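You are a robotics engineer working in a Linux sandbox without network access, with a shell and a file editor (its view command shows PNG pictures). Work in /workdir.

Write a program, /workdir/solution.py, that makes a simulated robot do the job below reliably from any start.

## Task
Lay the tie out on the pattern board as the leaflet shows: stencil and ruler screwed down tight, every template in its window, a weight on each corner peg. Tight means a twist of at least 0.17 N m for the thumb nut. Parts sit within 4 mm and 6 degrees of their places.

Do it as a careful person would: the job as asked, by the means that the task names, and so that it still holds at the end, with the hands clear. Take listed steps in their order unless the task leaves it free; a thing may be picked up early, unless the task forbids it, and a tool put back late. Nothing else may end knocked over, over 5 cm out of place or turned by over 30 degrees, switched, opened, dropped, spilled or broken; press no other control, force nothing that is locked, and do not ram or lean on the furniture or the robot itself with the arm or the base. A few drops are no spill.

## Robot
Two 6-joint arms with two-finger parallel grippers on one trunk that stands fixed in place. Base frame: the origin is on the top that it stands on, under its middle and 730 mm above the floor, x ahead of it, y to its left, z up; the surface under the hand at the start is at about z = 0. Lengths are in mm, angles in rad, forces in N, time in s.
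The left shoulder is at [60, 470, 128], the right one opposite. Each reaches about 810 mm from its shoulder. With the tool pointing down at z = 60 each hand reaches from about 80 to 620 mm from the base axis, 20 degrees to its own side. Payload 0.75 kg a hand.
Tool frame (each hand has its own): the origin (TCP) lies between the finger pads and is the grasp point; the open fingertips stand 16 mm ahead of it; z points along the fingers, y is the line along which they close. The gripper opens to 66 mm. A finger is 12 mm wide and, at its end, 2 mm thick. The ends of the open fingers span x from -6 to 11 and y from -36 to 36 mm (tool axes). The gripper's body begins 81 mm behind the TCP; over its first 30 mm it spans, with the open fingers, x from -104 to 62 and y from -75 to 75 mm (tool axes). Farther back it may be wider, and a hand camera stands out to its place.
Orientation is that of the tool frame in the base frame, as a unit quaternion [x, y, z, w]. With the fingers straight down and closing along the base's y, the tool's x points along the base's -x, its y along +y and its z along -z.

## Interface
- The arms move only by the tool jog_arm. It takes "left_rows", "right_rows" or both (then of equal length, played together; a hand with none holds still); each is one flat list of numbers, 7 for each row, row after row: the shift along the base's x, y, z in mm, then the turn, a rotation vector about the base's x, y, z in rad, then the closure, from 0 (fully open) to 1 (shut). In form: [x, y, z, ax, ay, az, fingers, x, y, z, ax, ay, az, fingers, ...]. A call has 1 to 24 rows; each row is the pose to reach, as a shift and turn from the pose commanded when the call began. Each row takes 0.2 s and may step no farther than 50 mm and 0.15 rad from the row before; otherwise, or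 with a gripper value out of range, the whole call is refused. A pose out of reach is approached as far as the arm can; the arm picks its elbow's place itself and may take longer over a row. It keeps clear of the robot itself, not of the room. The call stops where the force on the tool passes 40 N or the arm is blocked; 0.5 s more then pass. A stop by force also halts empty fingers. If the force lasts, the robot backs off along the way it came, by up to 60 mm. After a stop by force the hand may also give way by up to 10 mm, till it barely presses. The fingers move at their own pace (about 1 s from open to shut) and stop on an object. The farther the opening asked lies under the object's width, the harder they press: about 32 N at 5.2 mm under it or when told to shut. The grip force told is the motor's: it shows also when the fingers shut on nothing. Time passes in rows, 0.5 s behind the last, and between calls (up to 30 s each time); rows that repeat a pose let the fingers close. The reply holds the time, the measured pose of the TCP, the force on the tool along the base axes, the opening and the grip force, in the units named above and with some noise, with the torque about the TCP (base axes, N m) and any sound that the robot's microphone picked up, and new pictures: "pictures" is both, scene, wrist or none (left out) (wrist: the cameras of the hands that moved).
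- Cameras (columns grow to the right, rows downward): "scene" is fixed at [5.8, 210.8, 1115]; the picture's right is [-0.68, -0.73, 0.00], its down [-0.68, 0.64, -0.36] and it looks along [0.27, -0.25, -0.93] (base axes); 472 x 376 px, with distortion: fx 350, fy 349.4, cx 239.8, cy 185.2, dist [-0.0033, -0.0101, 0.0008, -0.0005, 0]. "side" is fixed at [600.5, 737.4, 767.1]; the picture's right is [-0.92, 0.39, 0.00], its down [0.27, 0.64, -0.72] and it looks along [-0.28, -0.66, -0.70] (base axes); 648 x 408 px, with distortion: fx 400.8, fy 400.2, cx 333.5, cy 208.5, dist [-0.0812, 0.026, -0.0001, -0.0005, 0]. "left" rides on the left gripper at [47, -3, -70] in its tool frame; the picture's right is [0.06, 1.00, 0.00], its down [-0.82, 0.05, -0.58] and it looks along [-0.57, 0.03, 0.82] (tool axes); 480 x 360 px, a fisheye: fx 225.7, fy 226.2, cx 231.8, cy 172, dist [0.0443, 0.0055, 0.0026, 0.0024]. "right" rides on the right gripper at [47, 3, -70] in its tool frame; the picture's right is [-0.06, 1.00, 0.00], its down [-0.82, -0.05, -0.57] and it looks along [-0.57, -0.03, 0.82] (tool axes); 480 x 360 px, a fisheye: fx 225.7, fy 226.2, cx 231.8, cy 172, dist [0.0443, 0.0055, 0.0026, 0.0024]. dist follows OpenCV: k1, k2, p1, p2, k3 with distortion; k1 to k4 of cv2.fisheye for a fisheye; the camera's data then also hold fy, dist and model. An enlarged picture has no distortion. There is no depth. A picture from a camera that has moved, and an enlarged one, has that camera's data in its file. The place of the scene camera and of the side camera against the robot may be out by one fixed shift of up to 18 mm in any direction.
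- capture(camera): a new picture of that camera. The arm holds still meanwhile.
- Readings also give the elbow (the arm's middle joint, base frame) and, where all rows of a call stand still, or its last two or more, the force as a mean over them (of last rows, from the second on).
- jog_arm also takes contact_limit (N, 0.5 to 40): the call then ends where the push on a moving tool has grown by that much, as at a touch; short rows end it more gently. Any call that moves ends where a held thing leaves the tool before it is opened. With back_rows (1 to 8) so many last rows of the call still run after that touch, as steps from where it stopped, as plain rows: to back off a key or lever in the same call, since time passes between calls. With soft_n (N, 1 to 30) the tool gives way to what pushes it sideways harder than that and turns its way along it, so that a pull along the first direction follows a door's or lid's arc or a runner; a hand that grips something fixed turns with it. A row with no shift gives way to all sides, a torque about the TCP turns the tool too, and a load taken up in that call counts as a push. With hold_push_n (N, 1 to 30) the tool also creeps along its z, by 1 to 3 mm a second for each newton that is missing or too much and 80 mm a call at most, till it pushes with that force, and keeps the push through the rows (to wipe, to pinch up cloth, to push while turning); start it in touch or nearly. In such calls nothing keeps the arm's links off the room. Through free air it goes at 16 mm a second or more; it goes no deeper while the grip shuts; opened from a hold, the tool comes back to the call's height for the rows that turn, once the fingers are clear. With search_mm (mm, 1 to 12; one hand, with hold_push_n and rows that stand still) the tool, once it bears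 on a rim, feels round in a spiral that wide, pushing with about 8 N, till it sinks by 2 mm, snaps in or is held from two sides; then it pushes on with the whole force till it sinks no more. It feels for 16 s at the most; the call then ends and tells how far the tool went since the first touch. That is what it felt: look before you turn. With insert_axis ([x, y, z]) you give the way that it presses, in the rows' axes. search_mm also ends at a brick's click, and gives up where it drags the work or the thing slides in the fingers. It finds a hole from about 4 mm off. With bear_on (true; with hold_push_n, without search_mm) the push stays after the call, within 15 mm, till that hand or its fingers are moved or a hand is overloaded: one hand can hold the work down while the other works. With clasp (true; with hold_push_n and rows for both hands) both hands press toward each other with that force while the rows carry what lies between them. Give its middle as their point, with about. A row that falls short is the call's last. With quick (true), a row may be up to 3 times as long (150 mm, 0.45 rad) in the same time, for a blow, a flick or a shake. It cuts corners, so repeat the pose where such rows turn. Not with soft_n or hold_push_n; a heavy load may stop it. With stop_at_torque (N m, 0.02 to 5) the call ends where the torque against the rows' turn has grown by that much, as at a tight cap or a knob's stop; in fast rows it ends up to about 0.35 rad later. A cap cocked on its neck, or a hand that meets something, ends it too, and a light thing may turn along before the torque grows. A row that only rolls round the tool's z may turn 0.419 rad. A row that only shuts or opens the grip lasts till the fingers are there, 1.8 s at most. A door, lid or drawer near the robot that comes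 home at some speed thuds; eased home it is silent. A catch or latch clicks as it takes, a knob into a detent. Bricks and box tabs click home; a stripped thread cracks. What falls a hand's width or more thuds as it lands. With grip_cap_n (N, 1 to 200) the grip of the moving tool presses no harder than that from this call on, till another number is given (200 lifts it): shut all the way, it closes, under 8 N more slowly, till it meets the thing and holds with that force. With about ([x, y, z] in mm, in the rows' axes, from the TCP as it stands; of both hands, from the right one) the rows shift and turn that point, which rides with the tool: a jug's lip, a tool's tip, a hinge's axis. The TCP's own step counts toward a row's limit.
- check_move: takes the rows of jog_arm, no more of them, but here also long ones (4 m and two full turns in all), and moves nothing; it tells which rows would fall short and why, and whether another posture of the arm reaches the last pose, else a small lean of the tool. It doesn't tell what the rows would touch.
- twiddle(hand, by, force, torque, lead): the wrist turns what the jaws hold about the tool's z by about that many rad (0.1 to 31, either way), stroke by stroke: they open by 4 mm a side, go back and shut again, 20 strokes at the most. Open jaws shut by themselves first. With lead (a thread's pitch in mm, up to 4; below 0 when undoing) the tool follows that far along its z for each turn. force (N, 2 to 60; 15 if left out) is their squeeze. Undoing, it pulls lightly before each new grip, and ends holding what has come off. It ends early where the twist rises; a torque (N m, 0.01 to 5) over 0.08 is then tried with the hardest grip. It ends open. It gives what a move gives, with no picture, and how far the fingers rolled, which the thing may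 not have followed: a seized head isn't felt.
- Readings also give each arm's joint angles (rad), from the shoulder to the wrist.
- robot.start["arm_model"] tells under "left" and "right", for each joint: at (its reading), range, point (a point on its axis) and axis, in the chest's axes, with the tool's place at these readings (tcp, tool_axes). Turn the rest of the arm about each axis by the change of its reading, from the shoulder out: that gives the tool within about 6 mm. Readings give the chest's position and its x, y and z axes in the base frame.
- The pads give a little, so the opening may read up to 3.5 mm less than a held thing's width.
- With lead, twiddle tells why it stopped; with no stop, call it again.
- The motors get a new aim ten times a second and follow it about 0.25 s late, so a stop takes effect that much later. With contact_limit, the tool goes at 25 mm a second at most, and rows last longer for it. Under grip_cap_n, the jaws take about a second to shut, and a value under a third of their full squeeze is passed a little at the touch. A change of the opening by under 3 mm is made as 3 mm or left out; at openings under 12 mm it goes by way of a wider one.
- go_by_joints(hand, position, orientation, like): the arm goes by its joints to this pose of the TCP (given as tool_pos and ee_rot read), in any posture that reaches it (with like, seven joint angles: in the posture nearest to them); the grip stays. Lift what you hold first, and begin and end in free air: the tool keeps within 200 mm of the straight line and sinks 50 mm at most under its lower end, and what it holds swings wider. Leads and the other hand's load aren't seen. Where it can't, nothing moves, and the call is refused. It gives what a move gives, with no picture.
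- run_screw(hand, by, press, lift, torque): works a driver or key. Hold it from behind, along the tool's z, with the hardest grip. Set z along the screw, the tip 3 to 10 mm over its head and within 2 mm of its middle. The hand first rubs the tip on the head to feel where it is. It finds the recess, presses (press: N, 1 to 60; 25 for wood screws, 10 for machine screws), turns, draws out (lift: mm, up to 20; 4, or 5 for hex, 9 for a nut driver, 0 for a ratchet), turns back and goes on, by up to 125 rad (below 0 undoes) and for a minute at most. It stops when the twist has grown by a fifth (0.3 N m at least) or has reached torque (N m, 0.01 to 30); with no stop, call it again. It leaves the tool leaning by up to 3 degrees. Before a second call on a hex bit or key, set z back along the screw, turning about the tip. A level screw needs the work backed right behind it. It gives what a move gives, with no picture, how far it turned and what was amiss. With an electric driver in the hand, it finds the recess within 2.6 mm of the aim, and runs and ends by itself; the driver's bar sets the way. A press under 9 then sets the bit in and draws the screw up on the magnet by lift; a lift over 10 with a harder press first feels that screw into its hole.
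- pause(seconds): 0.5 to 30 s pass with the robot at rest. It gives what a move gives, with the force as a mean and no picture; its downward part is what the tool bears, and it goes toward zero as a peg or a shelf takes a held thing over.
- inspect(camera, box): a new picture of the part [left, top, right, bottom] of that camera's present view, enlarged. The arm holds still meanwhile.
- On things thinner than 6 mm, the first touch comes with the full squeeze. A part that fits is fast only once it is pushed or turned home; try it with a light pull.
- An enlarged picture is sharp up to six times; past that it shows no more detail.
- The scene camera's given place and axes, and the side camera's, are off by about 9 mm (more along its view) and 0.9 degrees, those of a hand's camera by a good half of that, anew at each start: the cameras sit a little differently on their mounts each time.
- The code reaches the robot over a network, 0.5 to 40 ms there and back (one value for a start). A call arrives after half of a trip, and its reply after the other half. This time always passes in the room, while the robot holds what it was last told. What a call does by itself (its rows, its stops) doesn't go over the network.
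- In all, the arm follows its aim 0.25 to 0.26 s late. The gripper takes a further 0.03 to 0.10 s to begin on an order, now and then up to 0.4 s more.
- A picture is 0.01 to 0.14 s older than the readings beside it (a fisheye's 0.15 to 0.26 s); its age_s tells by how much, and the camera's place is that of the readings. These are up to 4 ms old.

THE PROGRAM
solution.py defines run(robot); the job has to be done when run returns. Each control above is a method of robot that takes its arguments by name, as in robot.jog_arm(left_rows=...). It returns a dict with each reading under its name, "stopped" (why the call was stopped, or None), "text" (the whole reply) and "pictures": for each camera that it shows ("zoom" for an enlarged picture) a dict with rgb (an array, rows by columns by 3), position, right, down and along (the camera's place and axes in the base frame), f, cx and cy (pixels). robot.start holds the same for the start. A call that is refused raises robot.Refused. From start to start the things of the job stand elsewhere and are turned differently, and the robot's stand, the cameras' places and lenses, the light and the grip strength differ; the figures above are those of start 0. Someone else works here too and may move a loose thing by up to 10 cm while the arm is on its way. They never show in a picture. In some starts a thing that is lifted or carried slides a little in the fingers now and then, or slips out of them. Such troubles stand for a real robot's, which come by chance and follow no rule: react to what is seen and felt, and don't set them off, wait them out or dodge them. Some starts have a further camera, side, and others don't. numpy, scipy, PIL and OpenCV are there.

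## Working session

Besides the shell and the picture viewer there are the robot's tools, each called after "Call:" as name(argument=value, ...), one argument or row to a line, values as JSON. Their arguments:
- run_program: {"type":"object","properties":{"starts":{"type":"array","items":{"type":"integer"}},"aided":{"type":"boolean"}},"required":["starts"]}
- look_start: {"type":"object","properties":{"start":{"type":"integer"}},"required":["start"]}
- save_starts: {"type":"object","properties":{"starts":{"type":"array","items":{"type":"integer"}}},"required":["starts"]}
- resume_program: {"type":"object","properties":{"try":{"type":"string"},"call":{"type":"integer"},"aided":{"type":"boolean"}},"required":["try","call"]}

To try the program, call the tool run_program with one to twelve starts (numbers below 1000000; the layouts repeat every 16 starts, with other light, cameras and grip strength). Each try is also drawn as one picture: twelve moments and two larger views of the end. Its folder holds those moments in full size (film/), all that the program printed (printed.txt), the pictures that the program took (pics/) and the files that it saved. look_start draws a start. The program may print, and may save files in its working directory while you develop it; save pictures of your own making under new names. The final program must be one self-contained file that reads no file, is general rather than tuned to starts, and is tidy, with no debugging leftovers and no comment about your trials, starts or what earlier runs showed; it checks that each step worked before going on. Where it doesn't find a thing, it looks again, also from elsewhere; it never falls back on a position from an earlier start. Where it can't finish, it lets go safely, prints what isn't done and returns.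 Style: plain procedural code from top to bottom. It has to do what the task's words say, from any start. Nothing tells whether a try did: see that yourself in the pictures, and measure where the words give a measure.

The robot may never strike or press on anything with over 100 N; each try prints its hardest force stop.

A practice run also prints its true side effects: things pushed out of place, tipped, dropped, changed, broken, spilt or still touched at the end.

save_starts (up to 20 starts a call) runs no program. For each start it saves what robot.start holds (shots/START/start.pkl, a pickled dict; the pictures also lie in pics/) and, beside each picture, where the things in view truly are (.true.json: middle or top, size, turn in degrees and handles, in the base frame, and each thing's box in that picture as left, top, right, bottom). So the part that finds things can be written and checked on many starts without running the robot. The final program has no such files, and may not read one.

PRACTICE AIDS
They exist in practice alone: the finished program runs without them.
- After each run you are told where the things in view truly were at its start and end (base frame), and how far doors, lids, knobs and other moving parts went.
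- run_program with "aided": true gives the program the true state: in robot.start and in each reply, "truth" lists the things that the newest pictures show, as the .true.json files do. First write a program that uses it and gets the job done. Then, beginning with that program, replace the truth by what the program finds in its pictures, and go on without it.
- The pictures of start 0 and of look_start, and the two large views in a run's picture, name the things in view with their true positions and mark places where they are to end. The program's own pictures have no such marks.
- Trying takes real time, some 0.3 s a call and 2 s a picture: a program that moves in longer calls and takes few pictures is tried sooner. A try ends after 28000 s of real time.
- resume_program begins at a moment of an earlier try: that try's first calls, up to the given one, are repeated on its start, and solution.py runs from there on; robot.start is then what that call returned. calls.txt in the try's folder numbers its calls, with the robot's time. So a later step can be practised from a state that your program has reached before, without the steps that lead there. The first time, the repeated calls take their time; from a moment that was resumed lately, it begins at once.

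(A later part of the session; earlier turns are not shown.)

```bash
cd /workdir; wc -l dev/p*.py; ls runs | tail -30
```

```text
  551 dev/p1_vision.py
  309 dev/p2_arm.py
  163 dev/p3_find.py
  390 dev/p4_handle.py
  318 dev/p5_fit.py
   53 dev/p6_run.py
 1784 total
029_start23
030_start23
031_start28
031_start29
031_start30
031_start31
031_start32
031_start33
031_start34
031_start35
031_start36
031_start37
031_start38
031_start39
032_start36
033_start33
034_start33
035_start36
036_start40
036_start41
036_start42
036_start43
036_start44
036_start45
036_start46
036_start47
036_start48
036_start49
036_start50
036_start51
```

```bash
cd /workdir; cat dev/p1_vision.py
```

```text
"""Lays the tie out on the pattern board in the leaflet's order.

Every part is found by fitting its edges in the pictures. The board also serves to calibrate the arms, and each part
is brought to its place by what the hand's camera sees. Lengths are in mm, poses are 4 x 4 matrices.
"""
from contextlib import suppress
from itertools import product
from types import SimpleNamespace

import cv2
import numpy as np
from numpy.linalg import inv, norm
from scipy.spatial import ConvexHull
from scipy.spatial.transform import Rotation

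# ---------------------------------------------------------------- geometry

EX, EY, EZ = np.eye(3)


def unit(v):
    v = np.asarray(v, float)
    return v / (norm(v, axis=-1, keepdims=True) + 1e-12)


def turn(vector):
    return Rotation.from_rotvec(vector).as_matrix()


def turn_of(matrix):
    return Rotation.from_matrix(matrix[:3, :3]).as_rotvec()


def squared(axes):
    u, _, v = np.linalg.svd(np.array(axes, float).T)
    return u @ v


def frame(place=(0, 0, 0), axes=np.eye(3)):
    pose = np.eye(4)
    pose[:3, :3], pose[:3, 3] = axes, place
    return pose


def flat(x, y, z, yaw=0.0):
    return frame((x, y, z), turn(EZ * yaw))


def carried(pose, points):
    return np.asarray(points, float) @ pose[:3, :3].T + pose[:3, 3]


def yaw_of(pose):
    return np.arctan2(pose[1, 0] - pose[0, 1], pose[0, 0] + pose[1, 1])


def tilt_of(pose):
    return np.arccos(np.clip(pose[2, 2], -1, 1))


def wrapped(angle):
    return (angle + np.pi) % (2 * np.pi) - np.pi


def screw(twist):
    """The motion of a twist (shift, turn), or of many."""
    v, w = twist[..., :3], twist[..., 3:]
    a = norm(w, axis=-1, keepdims=True) + 1e-5
    wv = np.cross(w, v)
    pose = np.zeros(twist.shape[:-1] + (4, 4))
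    pose[..., :3, :3] = turn(w)
    pose[..., :3, 3] = v + (1 - np.cos(a)) / a ** 2 * wv + (a - np.sin(a)) / a ** 3 * np.cross(w, wv)
    pose[..., 3, 3] = 1
    return pose


def twist_of(pose):
    w, p = turn_of(pose), pose[:3, 3]
    a = norm(w) + 1e-4
    wp = np.cross(w, p)
    return np.r_[p - wp / 2 + (1 - a / 2 / np.tan(a / 2)) / a ** 2 * np.cross(w, wp), w]


def adjoint(pose):
    """Takes twists from the axes of a pose into those in which the pose is given."""
    axes = pose[:3, :3]
    return np.block([[axes, np.cross(pose[:3, 3], axes.T).T], [np.zeros((3, 3)), axes]])


def doubt(pose, shift, degrees):
    """The covariance of a pose that may be off by so much along and about its own axes."""
    root = adjoint(pose) * np.r_[np.ones(3) * shift, np.ones(3) * np.radians(degrees)]
    return root @ root.T


def clipped(polygon, normal, level):
    """The part of a polygon that lies below a level along a normal."""
    kept = []
    for a, b in zip(polygon, np.roll(polygon, -1, 0)):
        s, t = a @ normal - level, b @ normal - level
        if s <= 0:
            kept.append(a)
        if s * t < 0:
            kept.append(a + (b - a) * s / (s - t))
    return np.array(kept)


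def outward(polygon):
    """The side normals of an anticlockwise polygon."""
    sides = np.roll(polygon, -1, 0) - polygon
    return unit(np.c_[sides[:, 1], -sides[:, 0]])


def inset(polygon, gap):
    normals = outward(polygon)
    levels = (normals * polygon).sum(1) - gap
    return np.array([np.linalg.solve(normals[[i - 1, i]], levels[[i - 1, i]]) for i in range(len(polygon))])


def centroid(polygon):
    following = np.roll(polygon, -1, 0)
    areas = polygon[:, 0] * following[:, 1] - polygon[:, 1] * following[:, 0]
    return (polygon + following).T @ areas / 3 / areas.sum()


def rectangle(half_x, half_y, x=0.0, y=0.0):
    return np.array([(1, 1), (-1, 1), (-1, -1), (1, -1)]) * [half_x, half_y] + [x, y]


def circle(radius, x=0.0, y=0.0, sides=28):
    angles = np.arange(sides) * 2 * np.pi / sides
    return np.c_[x + radius * np.cos(angles), y + radius * np.sin(angles)]


def raised(polygon, *heights):
    return np.vstack([np.c_[polygon, np.full(len(polygon), z)] for z in heights])


# ---------------------------------------------------------------- shapes: edge samples and the bodies that hide them

SHARP, SMOOTH, PRINTED = range(3)
SAMPLE_KEYS = ('point', 'along', 'face', 'other', 'radius', 'kind', 'tint', 'body')


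def edge(a, b, face, other, tint, spacing, kind=SHARP, radius=0.0, owner=-1):
    """Samples on the edge from a to b between two faces. A rounded edge is kept as the axis of its rounding."""
    a, b, face, other = (np.array(v, float) for v in (a, b, face, other))
    length = norm(b - a)
    count = max(1, int(round(length / spacing)))
    margin = min(0.45, (0.6 + 1.2 * radius) / length)
    steps = margin + (1 - 2 * margin) * (np.arange(count) + 0.5) / count
    points = a + steps[:, None] * (b - a) - radius * (face + other) / (1 + max(face @ other, -0.7))
    values = (unit(b - a), face, other, radius, kind, tint, owner)
    shape = {key: np.array([value] * count) for key, value in zip(SAMPLE_KEYS[1:], values)}
    return dict(shape, point=points, hulls=[], plates=[])


def joined(*shapes):
    whole = {key: np.concatenate([shape[key] for shape in shapes]) for key in SAMPLE_KEYS}
    firsts = np.cumsum([0] + [len(shape['hulls']) for shape in shapes])
    whole['body'] = np.concatenate([np.where(s['body'] < 0, -1, s['body'] + n) for s, n in zip(shapes, firsts)])
    whole['hulls'] = [hull for shape in shapes for hull in shape['hulls']]
    whole['plates'] = [sheet for shape in shapes for sheet in shape['plates']]
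    return whole


def placed(shape, pose):
    moved = dict(shape, point=carried(pose, shape['point']))
    for key in ('along', 'face', 'other'):
        moved[key] = shape[key] @ pose[:3, :3].T
    back = inv(pose)
    moved['hulls'] = [planes @ back for planes in shape['hulls']]
    moved['plates'] = [(into @ back, mask, thickness) for into, mask, thickness in shape['plates']]
    return moved


def only(shape, keep):
    return dict(shape, **{key: shape[key][keep] for key in SAMPLE_KEYS})


def blind(shape):
    """The shape as a thing that hides others but isn't looked for."""
    return only(shape, slice(0))


def solid(corners, tint, spacing, radius=0.0):
    """The convex body with these corners, its edges rounded by the radius."""
    hull = ConvexHull(corners)
    edges = []
    for i, triangle in enumerate(hull.simplices):
        for k, j in enumerate(hull.neighbors[i]):
            face, other = hull.equations[i, :3], hull.equations[j, :3]
            if j > i and face @ other < 0.9999:
                a, b = corners[np.delete(triangle, k)]
                edges.append(edge(a, b, face, other, tint, spacing, SMOOTH if face @ other > 0.6 else SHARP, radius, 0))
    return dict(joined(*edges), hulls=[np.unique(hull.equations.round(5), axis=0)])


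def plate(rim, holes, thickness, tint, spacing):
    """A plate with holes whose underside lies at z = 0."""
    edges = []
    mask = np.zeros((1200, 1200), np.uint8)
    for polygon, sign in [(rim, 1)] + [(hole, -1) for hole in holes]:
        cv2.fillPoly(mask, [np.round((polygon * 4 + 600) * 16).astype(np.int32)], int(sign > 0), shift=4)
        for a, b, normal in zip(polygon, np.roll(polygon, -1, 0), outward(polygon) * sign):
            step = spacing if sign > 0 else spacing / 2
            edges.append(edge([*a, thickness], [*b, thickness], EZ, [*normal, 0], tint, step))
            edges.append(edge([*a, 0], [*b, 0], -EZ, [*normal, 0], tint, step))
    return dict(joined(*edges), plates=[(np.eye(4), cv2.erode(mask, np.ones((3, 3))), thickness)])


def printed(points, z, tint, spacing, closed=True):
    pairs = list(zip(points, np.roll(points, -1, 0)))[:None if closed else -1]
    return joined(*[edge([*a, z], [*b, z], EZ, EZ, tint, spacing, PRINTED) for a, b in pairs])


def crossed(shape, eye, ends, own=None):
    """Which of the sight lines from the eye to these points pass through the shape."""
    hit = np.zeros(len(ends), bool)
    for number, planes in enumerate(shape['hulls']):
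        start, slope = planes[:, :3] @ eye + planes[:, 3], (ends - eye) @ planes[:, :3].T
        with np.errstate(divide='ignore', invalid='ignore'):
            cut = -start / slope
        enters, leaves = np.where(slope < 0, cut, 0).max(1), np.where(slope >= 0, cut, 0.999).min(1)
        hit |= (enters < np.minimum(leaves, 0.999)) & (True if own is None else own != number)
    for into, mask, thickness in shape['plates']:
        start, slope = carried(into, eye), (ends - eye) @ into[:3, :3].T
        for z in (0, thickness):
            cut = (z - start[2]) / (slope[:, 2] + 1e-9)
            cell = np.clip(np.round((start[:2] + cut[:, None] * slope[:, :2]) * 4 + 600), 0, 1199).astype(int)
            hit |= (cut > 0) & (cut < 0.999) & (mask[cell[:, 1], cell[:, 0]] > 0)
    return hit


# ---------------------------------------------------------------- the parts

MAT_TOP, BOARD_TOP, STENCIL_THICK, RULER_THICK = 9.0, 24.8, 4.0, 5.0
NUT_WIDTH = 24.7
STUD_HIGH, PEG_HIGH, NUT_HIGH, NUT_SEAT, WEIGHT_THICK, HANDLE_TOP = 21.2, 13.2, 15.0, 9.0, 5.0, 24.0
BOARD_HALF = (110.0, 190.0)
STUDS = [(-63.0, 95.0), (-63.0, -95.0)]
PEGS = [(75.0, 158.0), (75.0, -158.0), (-75.0, 158.0), (-75.0, -158.0)]
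TIE_AXIS = np.array([22.0, 0.0])
TIE = np.array([(21, 100), (-21, 100), (-12, 64), (-31, -66), (0, -103), (31, -66), (12, 64)], float)
COLLAR = np.array([(27, 103), (19.5, 72), (54, 58), (43, 100)])
CUT = np.array([0.45, 1.0])
STENCIL_HANDLE = (-21.0, 0.0)
NUT_HEAD, NUT_COLLAR = raised(circle(12.43), 5, NUT_HIGH), raised(circle(7), 0, 5)
PAD_X, TIP = 3.1, 17.8


def blade(upper, lower):
    return clipped(clipped(TIE[2:], CUT, upper), -CUT, -lower)


WINDOWS = {name: polygon + TIE_AXIS for name, polygon in {
    'red': TIE[[0, 1, 2, 6]], 'blue': blade(200, 24), 'yellow': blade(24, -15), 'purple': blade(-15, -54),
    'orange': blade(-54, -200), 'teal': COLLAR, 'pink': (COLLAR * [-1, 1])[::-1]}.items()}
OPENINGS = [TIE + TIE_AXIS, WINDOWS['teal'], WINDOWS['pink']]


def template_shape(colour):
    window = WINDOWS[colour]
    return joined(solid(raised(inset(window, 0.52) - centroid(window), 0, 8), colour, 1.5, 0.8),
                  solid(raised(rectangle(6.95, 4.95), 4, HANDLE_TOP), colour, 0.8, 1.0))


def board_shape():
    slab = solid(raised(rectangle(*BOARD_HALF), -15, 0), 'pale', 5.0, 0.5)
    pegs = [solid(np.vstack([raised(circle(8, *at), 0, PEG_HIGH - 3), raised(circle(5.6, *at), PEG_HIGH)]), 'wood', 3.0)
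            for at in PEGS]
    studs = [blind(solid(raised(circle(3.3, *at, sides=8), 0, STUD_HIGH), 'steel', 9.0)) for at in STUDS]
    cuts = [WINDOWS['red'][2:], WINDOWS['yellow'][[0, -1]], WINDOWS['purple'][[0, -1]], WINDOWS['orange'][[0, -1]],
            np.array([(0, 100), (0, -188)]) + TIE_AXIS]
    lines = [printed(polygon, 0, 'ink', 4.0) for polygon in OPENINGS] + [printed(c, 0, 'ink', 4.0, False) for c in cuts]
    return joined(only(slab, slab['point'][:, 2] > -1), *pegs, *studs, *lines)


def stencil_shape():
    holes = [circle(3.4, *at, sides=12) for at in STUDS]
    handle = solid(raised(rectangle(6, 16, *STENCIL_HANDLE), 2, HANDLE_TOP), 'green', 9.0, 1.0)
    return joined(plate(rectangle(88, 120), OPENINGS + holes, STENCIL_THICK, 'green', 5.0), blind(handle))


def ruler_shape():
    holes = [circle(3.4, 0, y, sides=12) for _, y in STUDS]
    stripe = plate(rectangle(15, 113), [rectangle(12, 110)], 0.02, 'stripe', 4.0)
    return joined(plate(rectangle(22.5, 120), holes, RULER_THICK, 'pale', 5.0), placed(stripe, frame(EZ * RULER_THICK)))


def nut_shape():
    bore = plate(circle(12.3), [circle(3.25, sides=12)], NUT_HIGH, 'brass', 2.0)
    bore = only(dict(bore, plates=[]), norm(bore['point'][:, :2], axis=1) < 5)
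    return joined(solid(NUT_HEAD, 'brass', 1.5), solid(NUT_COLLAR, 'brass', 1.5), bore)


def finger_shape(opening):
    """The outlines of both fingers in the tool frame, and their bodies with a little to spare."""
    pieces = []
    for side in (-1, 1):
        def at(*points):
            return (np.array(points, float) + [PAD_X, opening / 2, 0]) * [1, side, 1] + EZ * (TIP - 16)
        near, far, far_end = at((4.9, 0, 16), (-4.9, 0, 16), (-27.2, 6.2, -45))
        outer, outer_end = at((4.9, 1.8, 16), (14.2, 22, -30))
        pieces.append(edge(near, far, -side * EY, EZ, 'dark', 1.0))
        pieces.append(edge(far, far_end, -side * EY, -EX + 0.37 * EZ, 'dark', 2.0))
        pieces.append(edge(outer, outer_end, EX + 0.2 * EZ, side * EY + 0.44 * EZ, 'dark', 1.5))
        wedge = at((5.6, -0.7, 16.6), (-5.6, -0.7, 16.6), (5.6, 2.6, 16.6), (-5.6, 2.6, 16.6),
                   (-34, 7, -62), (22, 7, -62), (22, 37, -62), (-34, 37, -62))
        root = at(*[(x, y, z) for x, z in ((13, -36), (21, -43), (25, -55), (22, -80), (-20, -80)) for y in (6, 45)])
        pieces += [blind(solid(wedge, 'dark', 50.0)), blind(solid(root, 'dark', 50.0))]
    return joined(*pieces)


SHAPES = {colour: template_shape(colour) for colour in WINDOWS}
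SHAPES.update(board=board_shape(), stencil=stencil_shape(), ruler=ruler_shape(), nut=nut_shape(),
              weight=plate(circle(24.8), [circle(9, sides=16)], WEIGHT_THICK, 'steel', 2.5))
SHAPES['fallen nut'] = SHAPES['nut']
SHAPES['nut'] = only(SHAPES['nut'], SHAPES['nut']['point'][:, 2] > NUT_HIGH - 0.1)

# ---------------------------------------------------------------- pictures

# Hue, its tolerance, and the least and greatest strength, in the plane of log(red / green) and log(blue / green).
TINTS = {'blue': (123, 24, 0.27, 9), 'purple': (58, 17, 0.3, 9), 'pink': (25, 15, 0.24, 9), 'red': (-4, 15, 0.5, 9),
         'orange': (-47, 15, 0.56, 9), 'yellow': (-80, 13, 0.58, 9), 'brass': (-75, 16, 0.62, 9),
         'teal': (177, 28, 0.28, 9), 'green': (-128, 30, 0.125, 0.7), 'stripe': (-115, 25, 0.3, 9),
         'wood': (-58, 22, 0.2, 1.0)}
NO_FIT = {'told': np.zeros((6, 6)), 'share': 0.0, 'count': 0, 'merit': 0.0}


def ramp(value, middle, width):
    return np.clip(0.5 + (value - middle) / width, 0, 1)


def likeness(rgb, tint):
    """How well white-balanced colours agree with a tint, from 0 to 1."""
    level = rgb.mean(-1)
    if tint == 'dark':
        return 1 - ramp(level, 85, 70)
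    logs = np.log(np.maximum(rgb, 0) + 8)
    a, b = logs[..., 0] - logs[..., 1], logs[..., 2] - logs[..., 1]
    strength = np.hypot(a, b)
    if tint in ('pale', 'steel', 'ink'):
        return (1 - ramp(strength, 0.19, 0.1)) * ramp(level, 105 if tint == 'pale' else 75, 70)
    hue, tolerance, least, most = TINTS[tint]
    off = np.abs(wrapped(np.arctan2(b, a) - np.radians(hue)))
    return ((1 - ramp(np.degrees(off), tolerance, 0.6 * tolerance)) * ramp(strength, least, 0.5 * least)
            * (1 - ramp(strength, most, 0.3 * most)) * ramp(level, 14, 12))


def white_of(rgb):
    """The colour cast of a picture, from its bright and nearly neutral pixels."""
    logs = np.log(cv2.blur(rgb, (3, 3))[::3, ::3].reshape(-1, 3) + 8.0)
    cast = (logs - logs[:, 1:2])[(logs[:, 1] > 4.8) & (logs.max(1) < 5.52)]
    cast = cast[np.abs(cast - [0.08, 0, -0.06]).max(1) < 0.16]
    return np.exp(np.median(cast, 0) if len(cast) > 50 else [0.08, 0, -0.06]).astype(np.float32)


def read_pose(picture):
    return frame(picture['position'], squared([picture['right'], picture['down'], picture['along']]))


def prepared(picture, white, blockers=()):
    """A picture ready for fitting. The blockers are shapes in the camera's axes that may hide what is looked for."""
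    image = cv2.GaussianBlur(picture['rgb'].astype(np.float32) / white, (0, 0), 0.7)
    return dict(picture, image=image, blockers=list(blockers), maps={})


def project(view, points):
    """The pixels at which points in the camera's axes show."""
    x, y, z = points[..., 0], points[..., 1], points[..., 2]
    if view.get('model') == 'fisheye':
        k, r = view['dist'], np.hypot(x, y) + 1e-9
        angle = np.arctan2(r, z)
        square = np.minimum(angle ** 2, 2.5)
        scale = angle * (1 + square * (k[0] + square * (k[1] + square * (k[2] + square * k[3])))) / r
    else:
        scale = 1 / np.maximum(z, 1e-3)
        if view.get('model') == 'radial':
            square = np.minimum((x * x + y * y) * scale ** 2, 2.0)
            scale = scale * (1 + square * (view['dist'][0] + square * view['dist'][1]))
    return np.stack([view['f'] * x * scale + view['cx'], view.get('fy', view['f']) * y * scale + view['cy']], -1)


def inside(view, pixels, margin=5):
    rows, columns = view['image'].shape[:2]
    x, y = pixels[..., 0], pixels[..., 1]
    within = (x > margin) & (x < columns - 1 - margin) & (y > margin) & (y < rows - 1 - margin)
    if view.get('model') == 'fisheye':
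        within &= np.hypot(x - view['cx'], y - view['cy']) < 1.08 * view['f'] - margin
    return within


def sampled(image, pixels):
    pixels = np.clip(pixels, -9, 4000).astype(np.float32)
    return cv2.remap(image, pixels[..., 0], pixels[..., 1], cv2.INTER_LINEAR)


def outline(view, shape, pose, most=700):
    """The edge samples that the camera can see of a shape at this pose (in the camera's axes)."""
    eye = inv(pose)[:3, 3]
    back = unit(eye - shape['point'])
    front, other = (shape['face'] * back).sum(1), (shape['other'] * back).sum(1)
    rim = (front > 0) != (other > 0)
    slant = np.where(rim, np.maximum(front, other), np.minimum(front, other))
    glossy = np.isin(shape['tint'], ['brass', *WINDOWS])
    keep = rim | (shape['kind'] != SMOOTH) & (slant > np.where(glossy, 0, 0.17))
    keep &= inside(view, project(view, carried(pose, shape['point'])))
    part, back, rim, mirror = only(shape, keep), back[keep], rim[keep], (glossy * (1 - ramp(slant, 0.5, 0.3)))[keep]
    between = unit(part['face'] + part['other'])
    across = unit(np.cross(part['along'], back))
    across *= np.where((across * between).sum(1, keepdims=True) < 0, -1, 1)
    points = part['point'] + part['radius'][:, None] * np.where(rim[:, None], across, between)
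    seen = carried(pose, points)
    free = ~crossed(shape, eye, points + 0.3 * back, part['body'])
    for blocker in view['blockers']:
        free &= ~crossed(blocker, np.zeros(3), seen * 0.995)
    chosen = np.flatnonzero(free)
    chosen = chosen[np.linspace(0, len(chosen) - 1, min(most, len(chosen))).astype(int)]
    seen, pixels = seen[chosen], project(view, seen[chosen])
    tangent = unit(project(view, seen + 0.05 * part['along'][chosen] @ pose[:3, :3].T) - pixels)
    normal = np.c_[tangent[:, 1], -tangent[:, 0]]
    beside = project(view, seen + 0.05 * across[chosen] @ pose[:3, :3].T) - pixels
    normal *= np.where((normal * beside).sum(1, keepdims=True) < 0, -1, 1)
    return {'point': seen, 'pixel': pixels, 'normal': normal, 'tint': part['tint'][chosen], 'rim': rim[chosen],
            'mirror': mirror[chosen], 'printed': part['kind'][chosen] == PRINTED,
            'handle': (part['body'][chosen] == 1) & np.isin(part['tint'][chosen], list(WINDOWS))}


def edge_candidates(view, line, reach):
    """For each sample, the places along its normal where the picture has an edge, and how well each suits it."""
    steps = np.arange(-reach - 4, reach + 4.1, 1.0)
    tangent = np.c_[-line['normal'][:, 1], line['normal'][:, 0]]
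    track = line['pixel'][:, None] + steps[:, None] * line['normal'][:, None]
    rgb = sum(sampled(view['image'], track + shift * tangent[:, None]) for shift in (-1.2, 0, 1.2)) / 3
    level = rgb[..., :2].mean(-1)

    def at(values, shift):
        return values[:, 3 + shift:values.shape[1] - 3 + shift]

    ridge = (at(level, -2) + at(level, 2)) / 2 - at(level, 0)
    power = np.where(line['printed'][:, None], ridge, norm(at(rgb, 1) - at(rgb, -1), axis=-1))
    suits = np.zeros_like(power)
    for tint in np.unique(line['tint']):
        rows = line['tint'] == tint
        like, tone = likeness(rgb[rows], tint), level[rows]
        within, beyond = np.maximum(at(like, -2), at(like, -3)), np.minimum(at(like, 2), at(like, 3))
        lighter = ramp(at(tone, -2) - at(tone, 2), 0, 8)
        if tint == 'ink':
            dip = np.minimum(at(tone, -3), at(tone, 3)) - at(tone, 0)
            suits[rows] = np.minimum(at(like, -3), at(like, 3)) * ramp(dip, 2, 3)
        elif tint == 'dark':
            suits[rows] = within * (1 - lighter)
        elif tint == 'pale':
            suits[rows] = within * (0.3 + 0.7 * lighter)
        elif tint == 'steel':
            suits[rows] = np.maximum(within, beyond)
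        elif tint == 'brass':
            suits[rows] = np.maximum(within, beyond) - 0.5 * np.minimum(within, beyond)
        else:
            mirror = line['mirror'][rows, None]
            as_rim = (within + 0.6 * mirror * (1 - within)) * (1 - 0.85 * beyond)
            as_crease = within * (0.4 * beyond + 0.8 * mirror * (1 - beyond))
            suits[rows] = np.where(line['rim'][rows, None], as_rim, as_crease)
    left, middle, right = power[:, :-2], power[:, 1:-1], power[:, 2:]
    peak = (middle > left) & (middle >= right) & (middle > 2)
    offsets = steps[4:-4] + np.clip(0.5 * (left - right) / np.minimum(left - 2 * middle + right, -1e-6), -1, 1)
    enough = np.where(line['printed'][:, None], 5.0, 16.0)
    return offsets, peak * suits[:, 1:-1] * middle ** 2 / (middle ** 2 + enough ** 2) * inside(view, track[:, 4:-4], 3)


def fit(view, shape, pose, spread, reach=8, start=None):
    """Fits a shape to a picture, from an expected pose in the camera's axes and its covariance.

    Gives the pose, what the picture tells of it (an information matrix), the share of the outline that is matched,
    and the number of matched samples.
    """
    prior, firmness = pose, inv(spread)
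    pose = pose if start is None else start
    result = dict(NO_FIT, pose=pose)
    for span in [r for r in (40, 24, 14, 8) if r < reach * 0.8] * (reach > 8) + [5, 4][reach < 6:] + [3]:
        span = reach if result['count'] == 0 else span
        line = outline(view, shape, pose)
        if len(line['point']) < 8:
            return dict(NO_FIT, pose=pose)
        offsets, merit = edge_candidates(view, line, span)
        slope = np.stack([((project(view, line['point'] + 0.02 * e) - line['pixel']) * line['normal']).sum(1) / 0.02
                          for e in np.eye(3)], -1)
        slope = np.c_[slope, np.cross(line['point'], slope)]
        strayed, step, rows = twist_of(pose @ inv(prior)), np.zeros(6), np.arange(len(slope))
        grain = max(1.0, 0.2 * view['f'] / norm(line['point'], axis=1).mean())
        worth = min(1.0, 60 / len(rows)) / (0.5 * grain) ** 2
        for width in np.geomspace(max(span * 0.6, grain), max(span * 0.15, 0.7 * grain), 6):
            pull = merit * np.exp(-0.5 * ((offsets - (slope @ step)[:, None]) / width) ** 2)
            best = pull.argmax(1)
            weight = pull[rows, best]
            told = worth * (slope.T * weight) @ slope
            drawn = worth * slope.T @ (weight * offsets[rows, best])
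            step = np.linalg.solve(told + firmness, drawn - firmness @ strayed)
        pose = screw(step) @ pose
        matched = (merit * (np.abs(offsets - (slope @ step)[:, None]) < 1.5 * grain)).max(1) > 0.3
        telling = (line['rim'] | line['printed'] | np.isin(line['tint'], ('brass', 'steel'))) & ~line['handle']
        result = {'pose': pose, 'told': told, 'count': max(1, int(matched.sum())),
                  'share': matched[telling].sum() / max(8, telling.sum()), 'merit': weight.mean()}
    return result


def tint_map(view, tint, blur):
    """Slopes of a picture's likeness to a tint; for ink, the closeness of a thin dark line."""
    if (tint, 0) not in view['maps']:
        like = likeness(view['image'], tint)
        if tint == 'ink':
            level = view['image'][..., :2].mean(-1)
            dip = cv2.morphologyEx(level, cv2.MORPH_BLACKHAT, np.ones((5, 5)))
            like = ramp(dip, 12, 14) * cv2.erode(cv2.dilate(like, np.ones((5, 5))), np.ones((9, 9)))
        view['maps'][tint, 0] = like.astype(np.float32)
    if blur and (tint, blur) not in view['maps']:
        soft = cv2.GaussianBlur(view['maps'][tint, 0], (0, 0), blur) * blur
        view['maps'][tint, blur] = soft if tint == 'ink' else np.dstack(np.gradient(soft)[::-1]) * 2.5
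    return view['maps'][tint, blur]


def agreement(view, line, motions, blur):
    """How well an outline lies on the picture's edges after each of many motions."""
    pixels = project(view, line['point'] @ motions[:, :3, :3].transpose(0, 2, 1) + motions[:, None, :3, 3])
    total = np.zeros(len(motions))
    for tint in np.unique(line['tint']):
        rows = (line['tint'] == tint) & (line['rim'] | (tint == 'ink'))
        if rows.any():
            values = sampled(tint_map(view, tint, blur), pixels[:, rows])
            total += (np.minimum(values, 0.6) if tint == 'ink' else -(values * line['normal'][rows]).sum(-1)).sum(1)
    return total


def search(view, shape, pose, spread, tries=3):
    """Like fit, for a pose that may be far off: tries many poses and narrows them down before fitting."""
    random = np.random.default_rng(0)
    line = outline(view, shape, pose, 160)
    if len(line['point']) < 8:
        return dict(NO_FIT, pose=pose)
    root = np.linalg.cholesky(spread + 1e-12 * np.eye(6))
    kept = np.zeros((1, 6))
    for count, scale, blur in ((6000, 1.2, 7), (2500, 0.35, 4), (2000, 0.15, 2)):
        trial = kept[random.integers(len(kept), size=count)] + scale * random.normal(size=(count, 6))
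        motions = screw(trial @ root.T)
        score = agreement(view, line, motions, blur) - 0.002 * len(line['point']) * (trial ** 2).sum(1)
        order = np.argsort(-score)[:40]
        kept = trial[order]
    fits = [fit(view, shape, pose, spread, 8, motions[i] @ pose) for i in order[[0, 4, 15, 30][:tries]]]
    return max(fits, key=lambda found: found['share'] * np.sqrt(found['count']))
```

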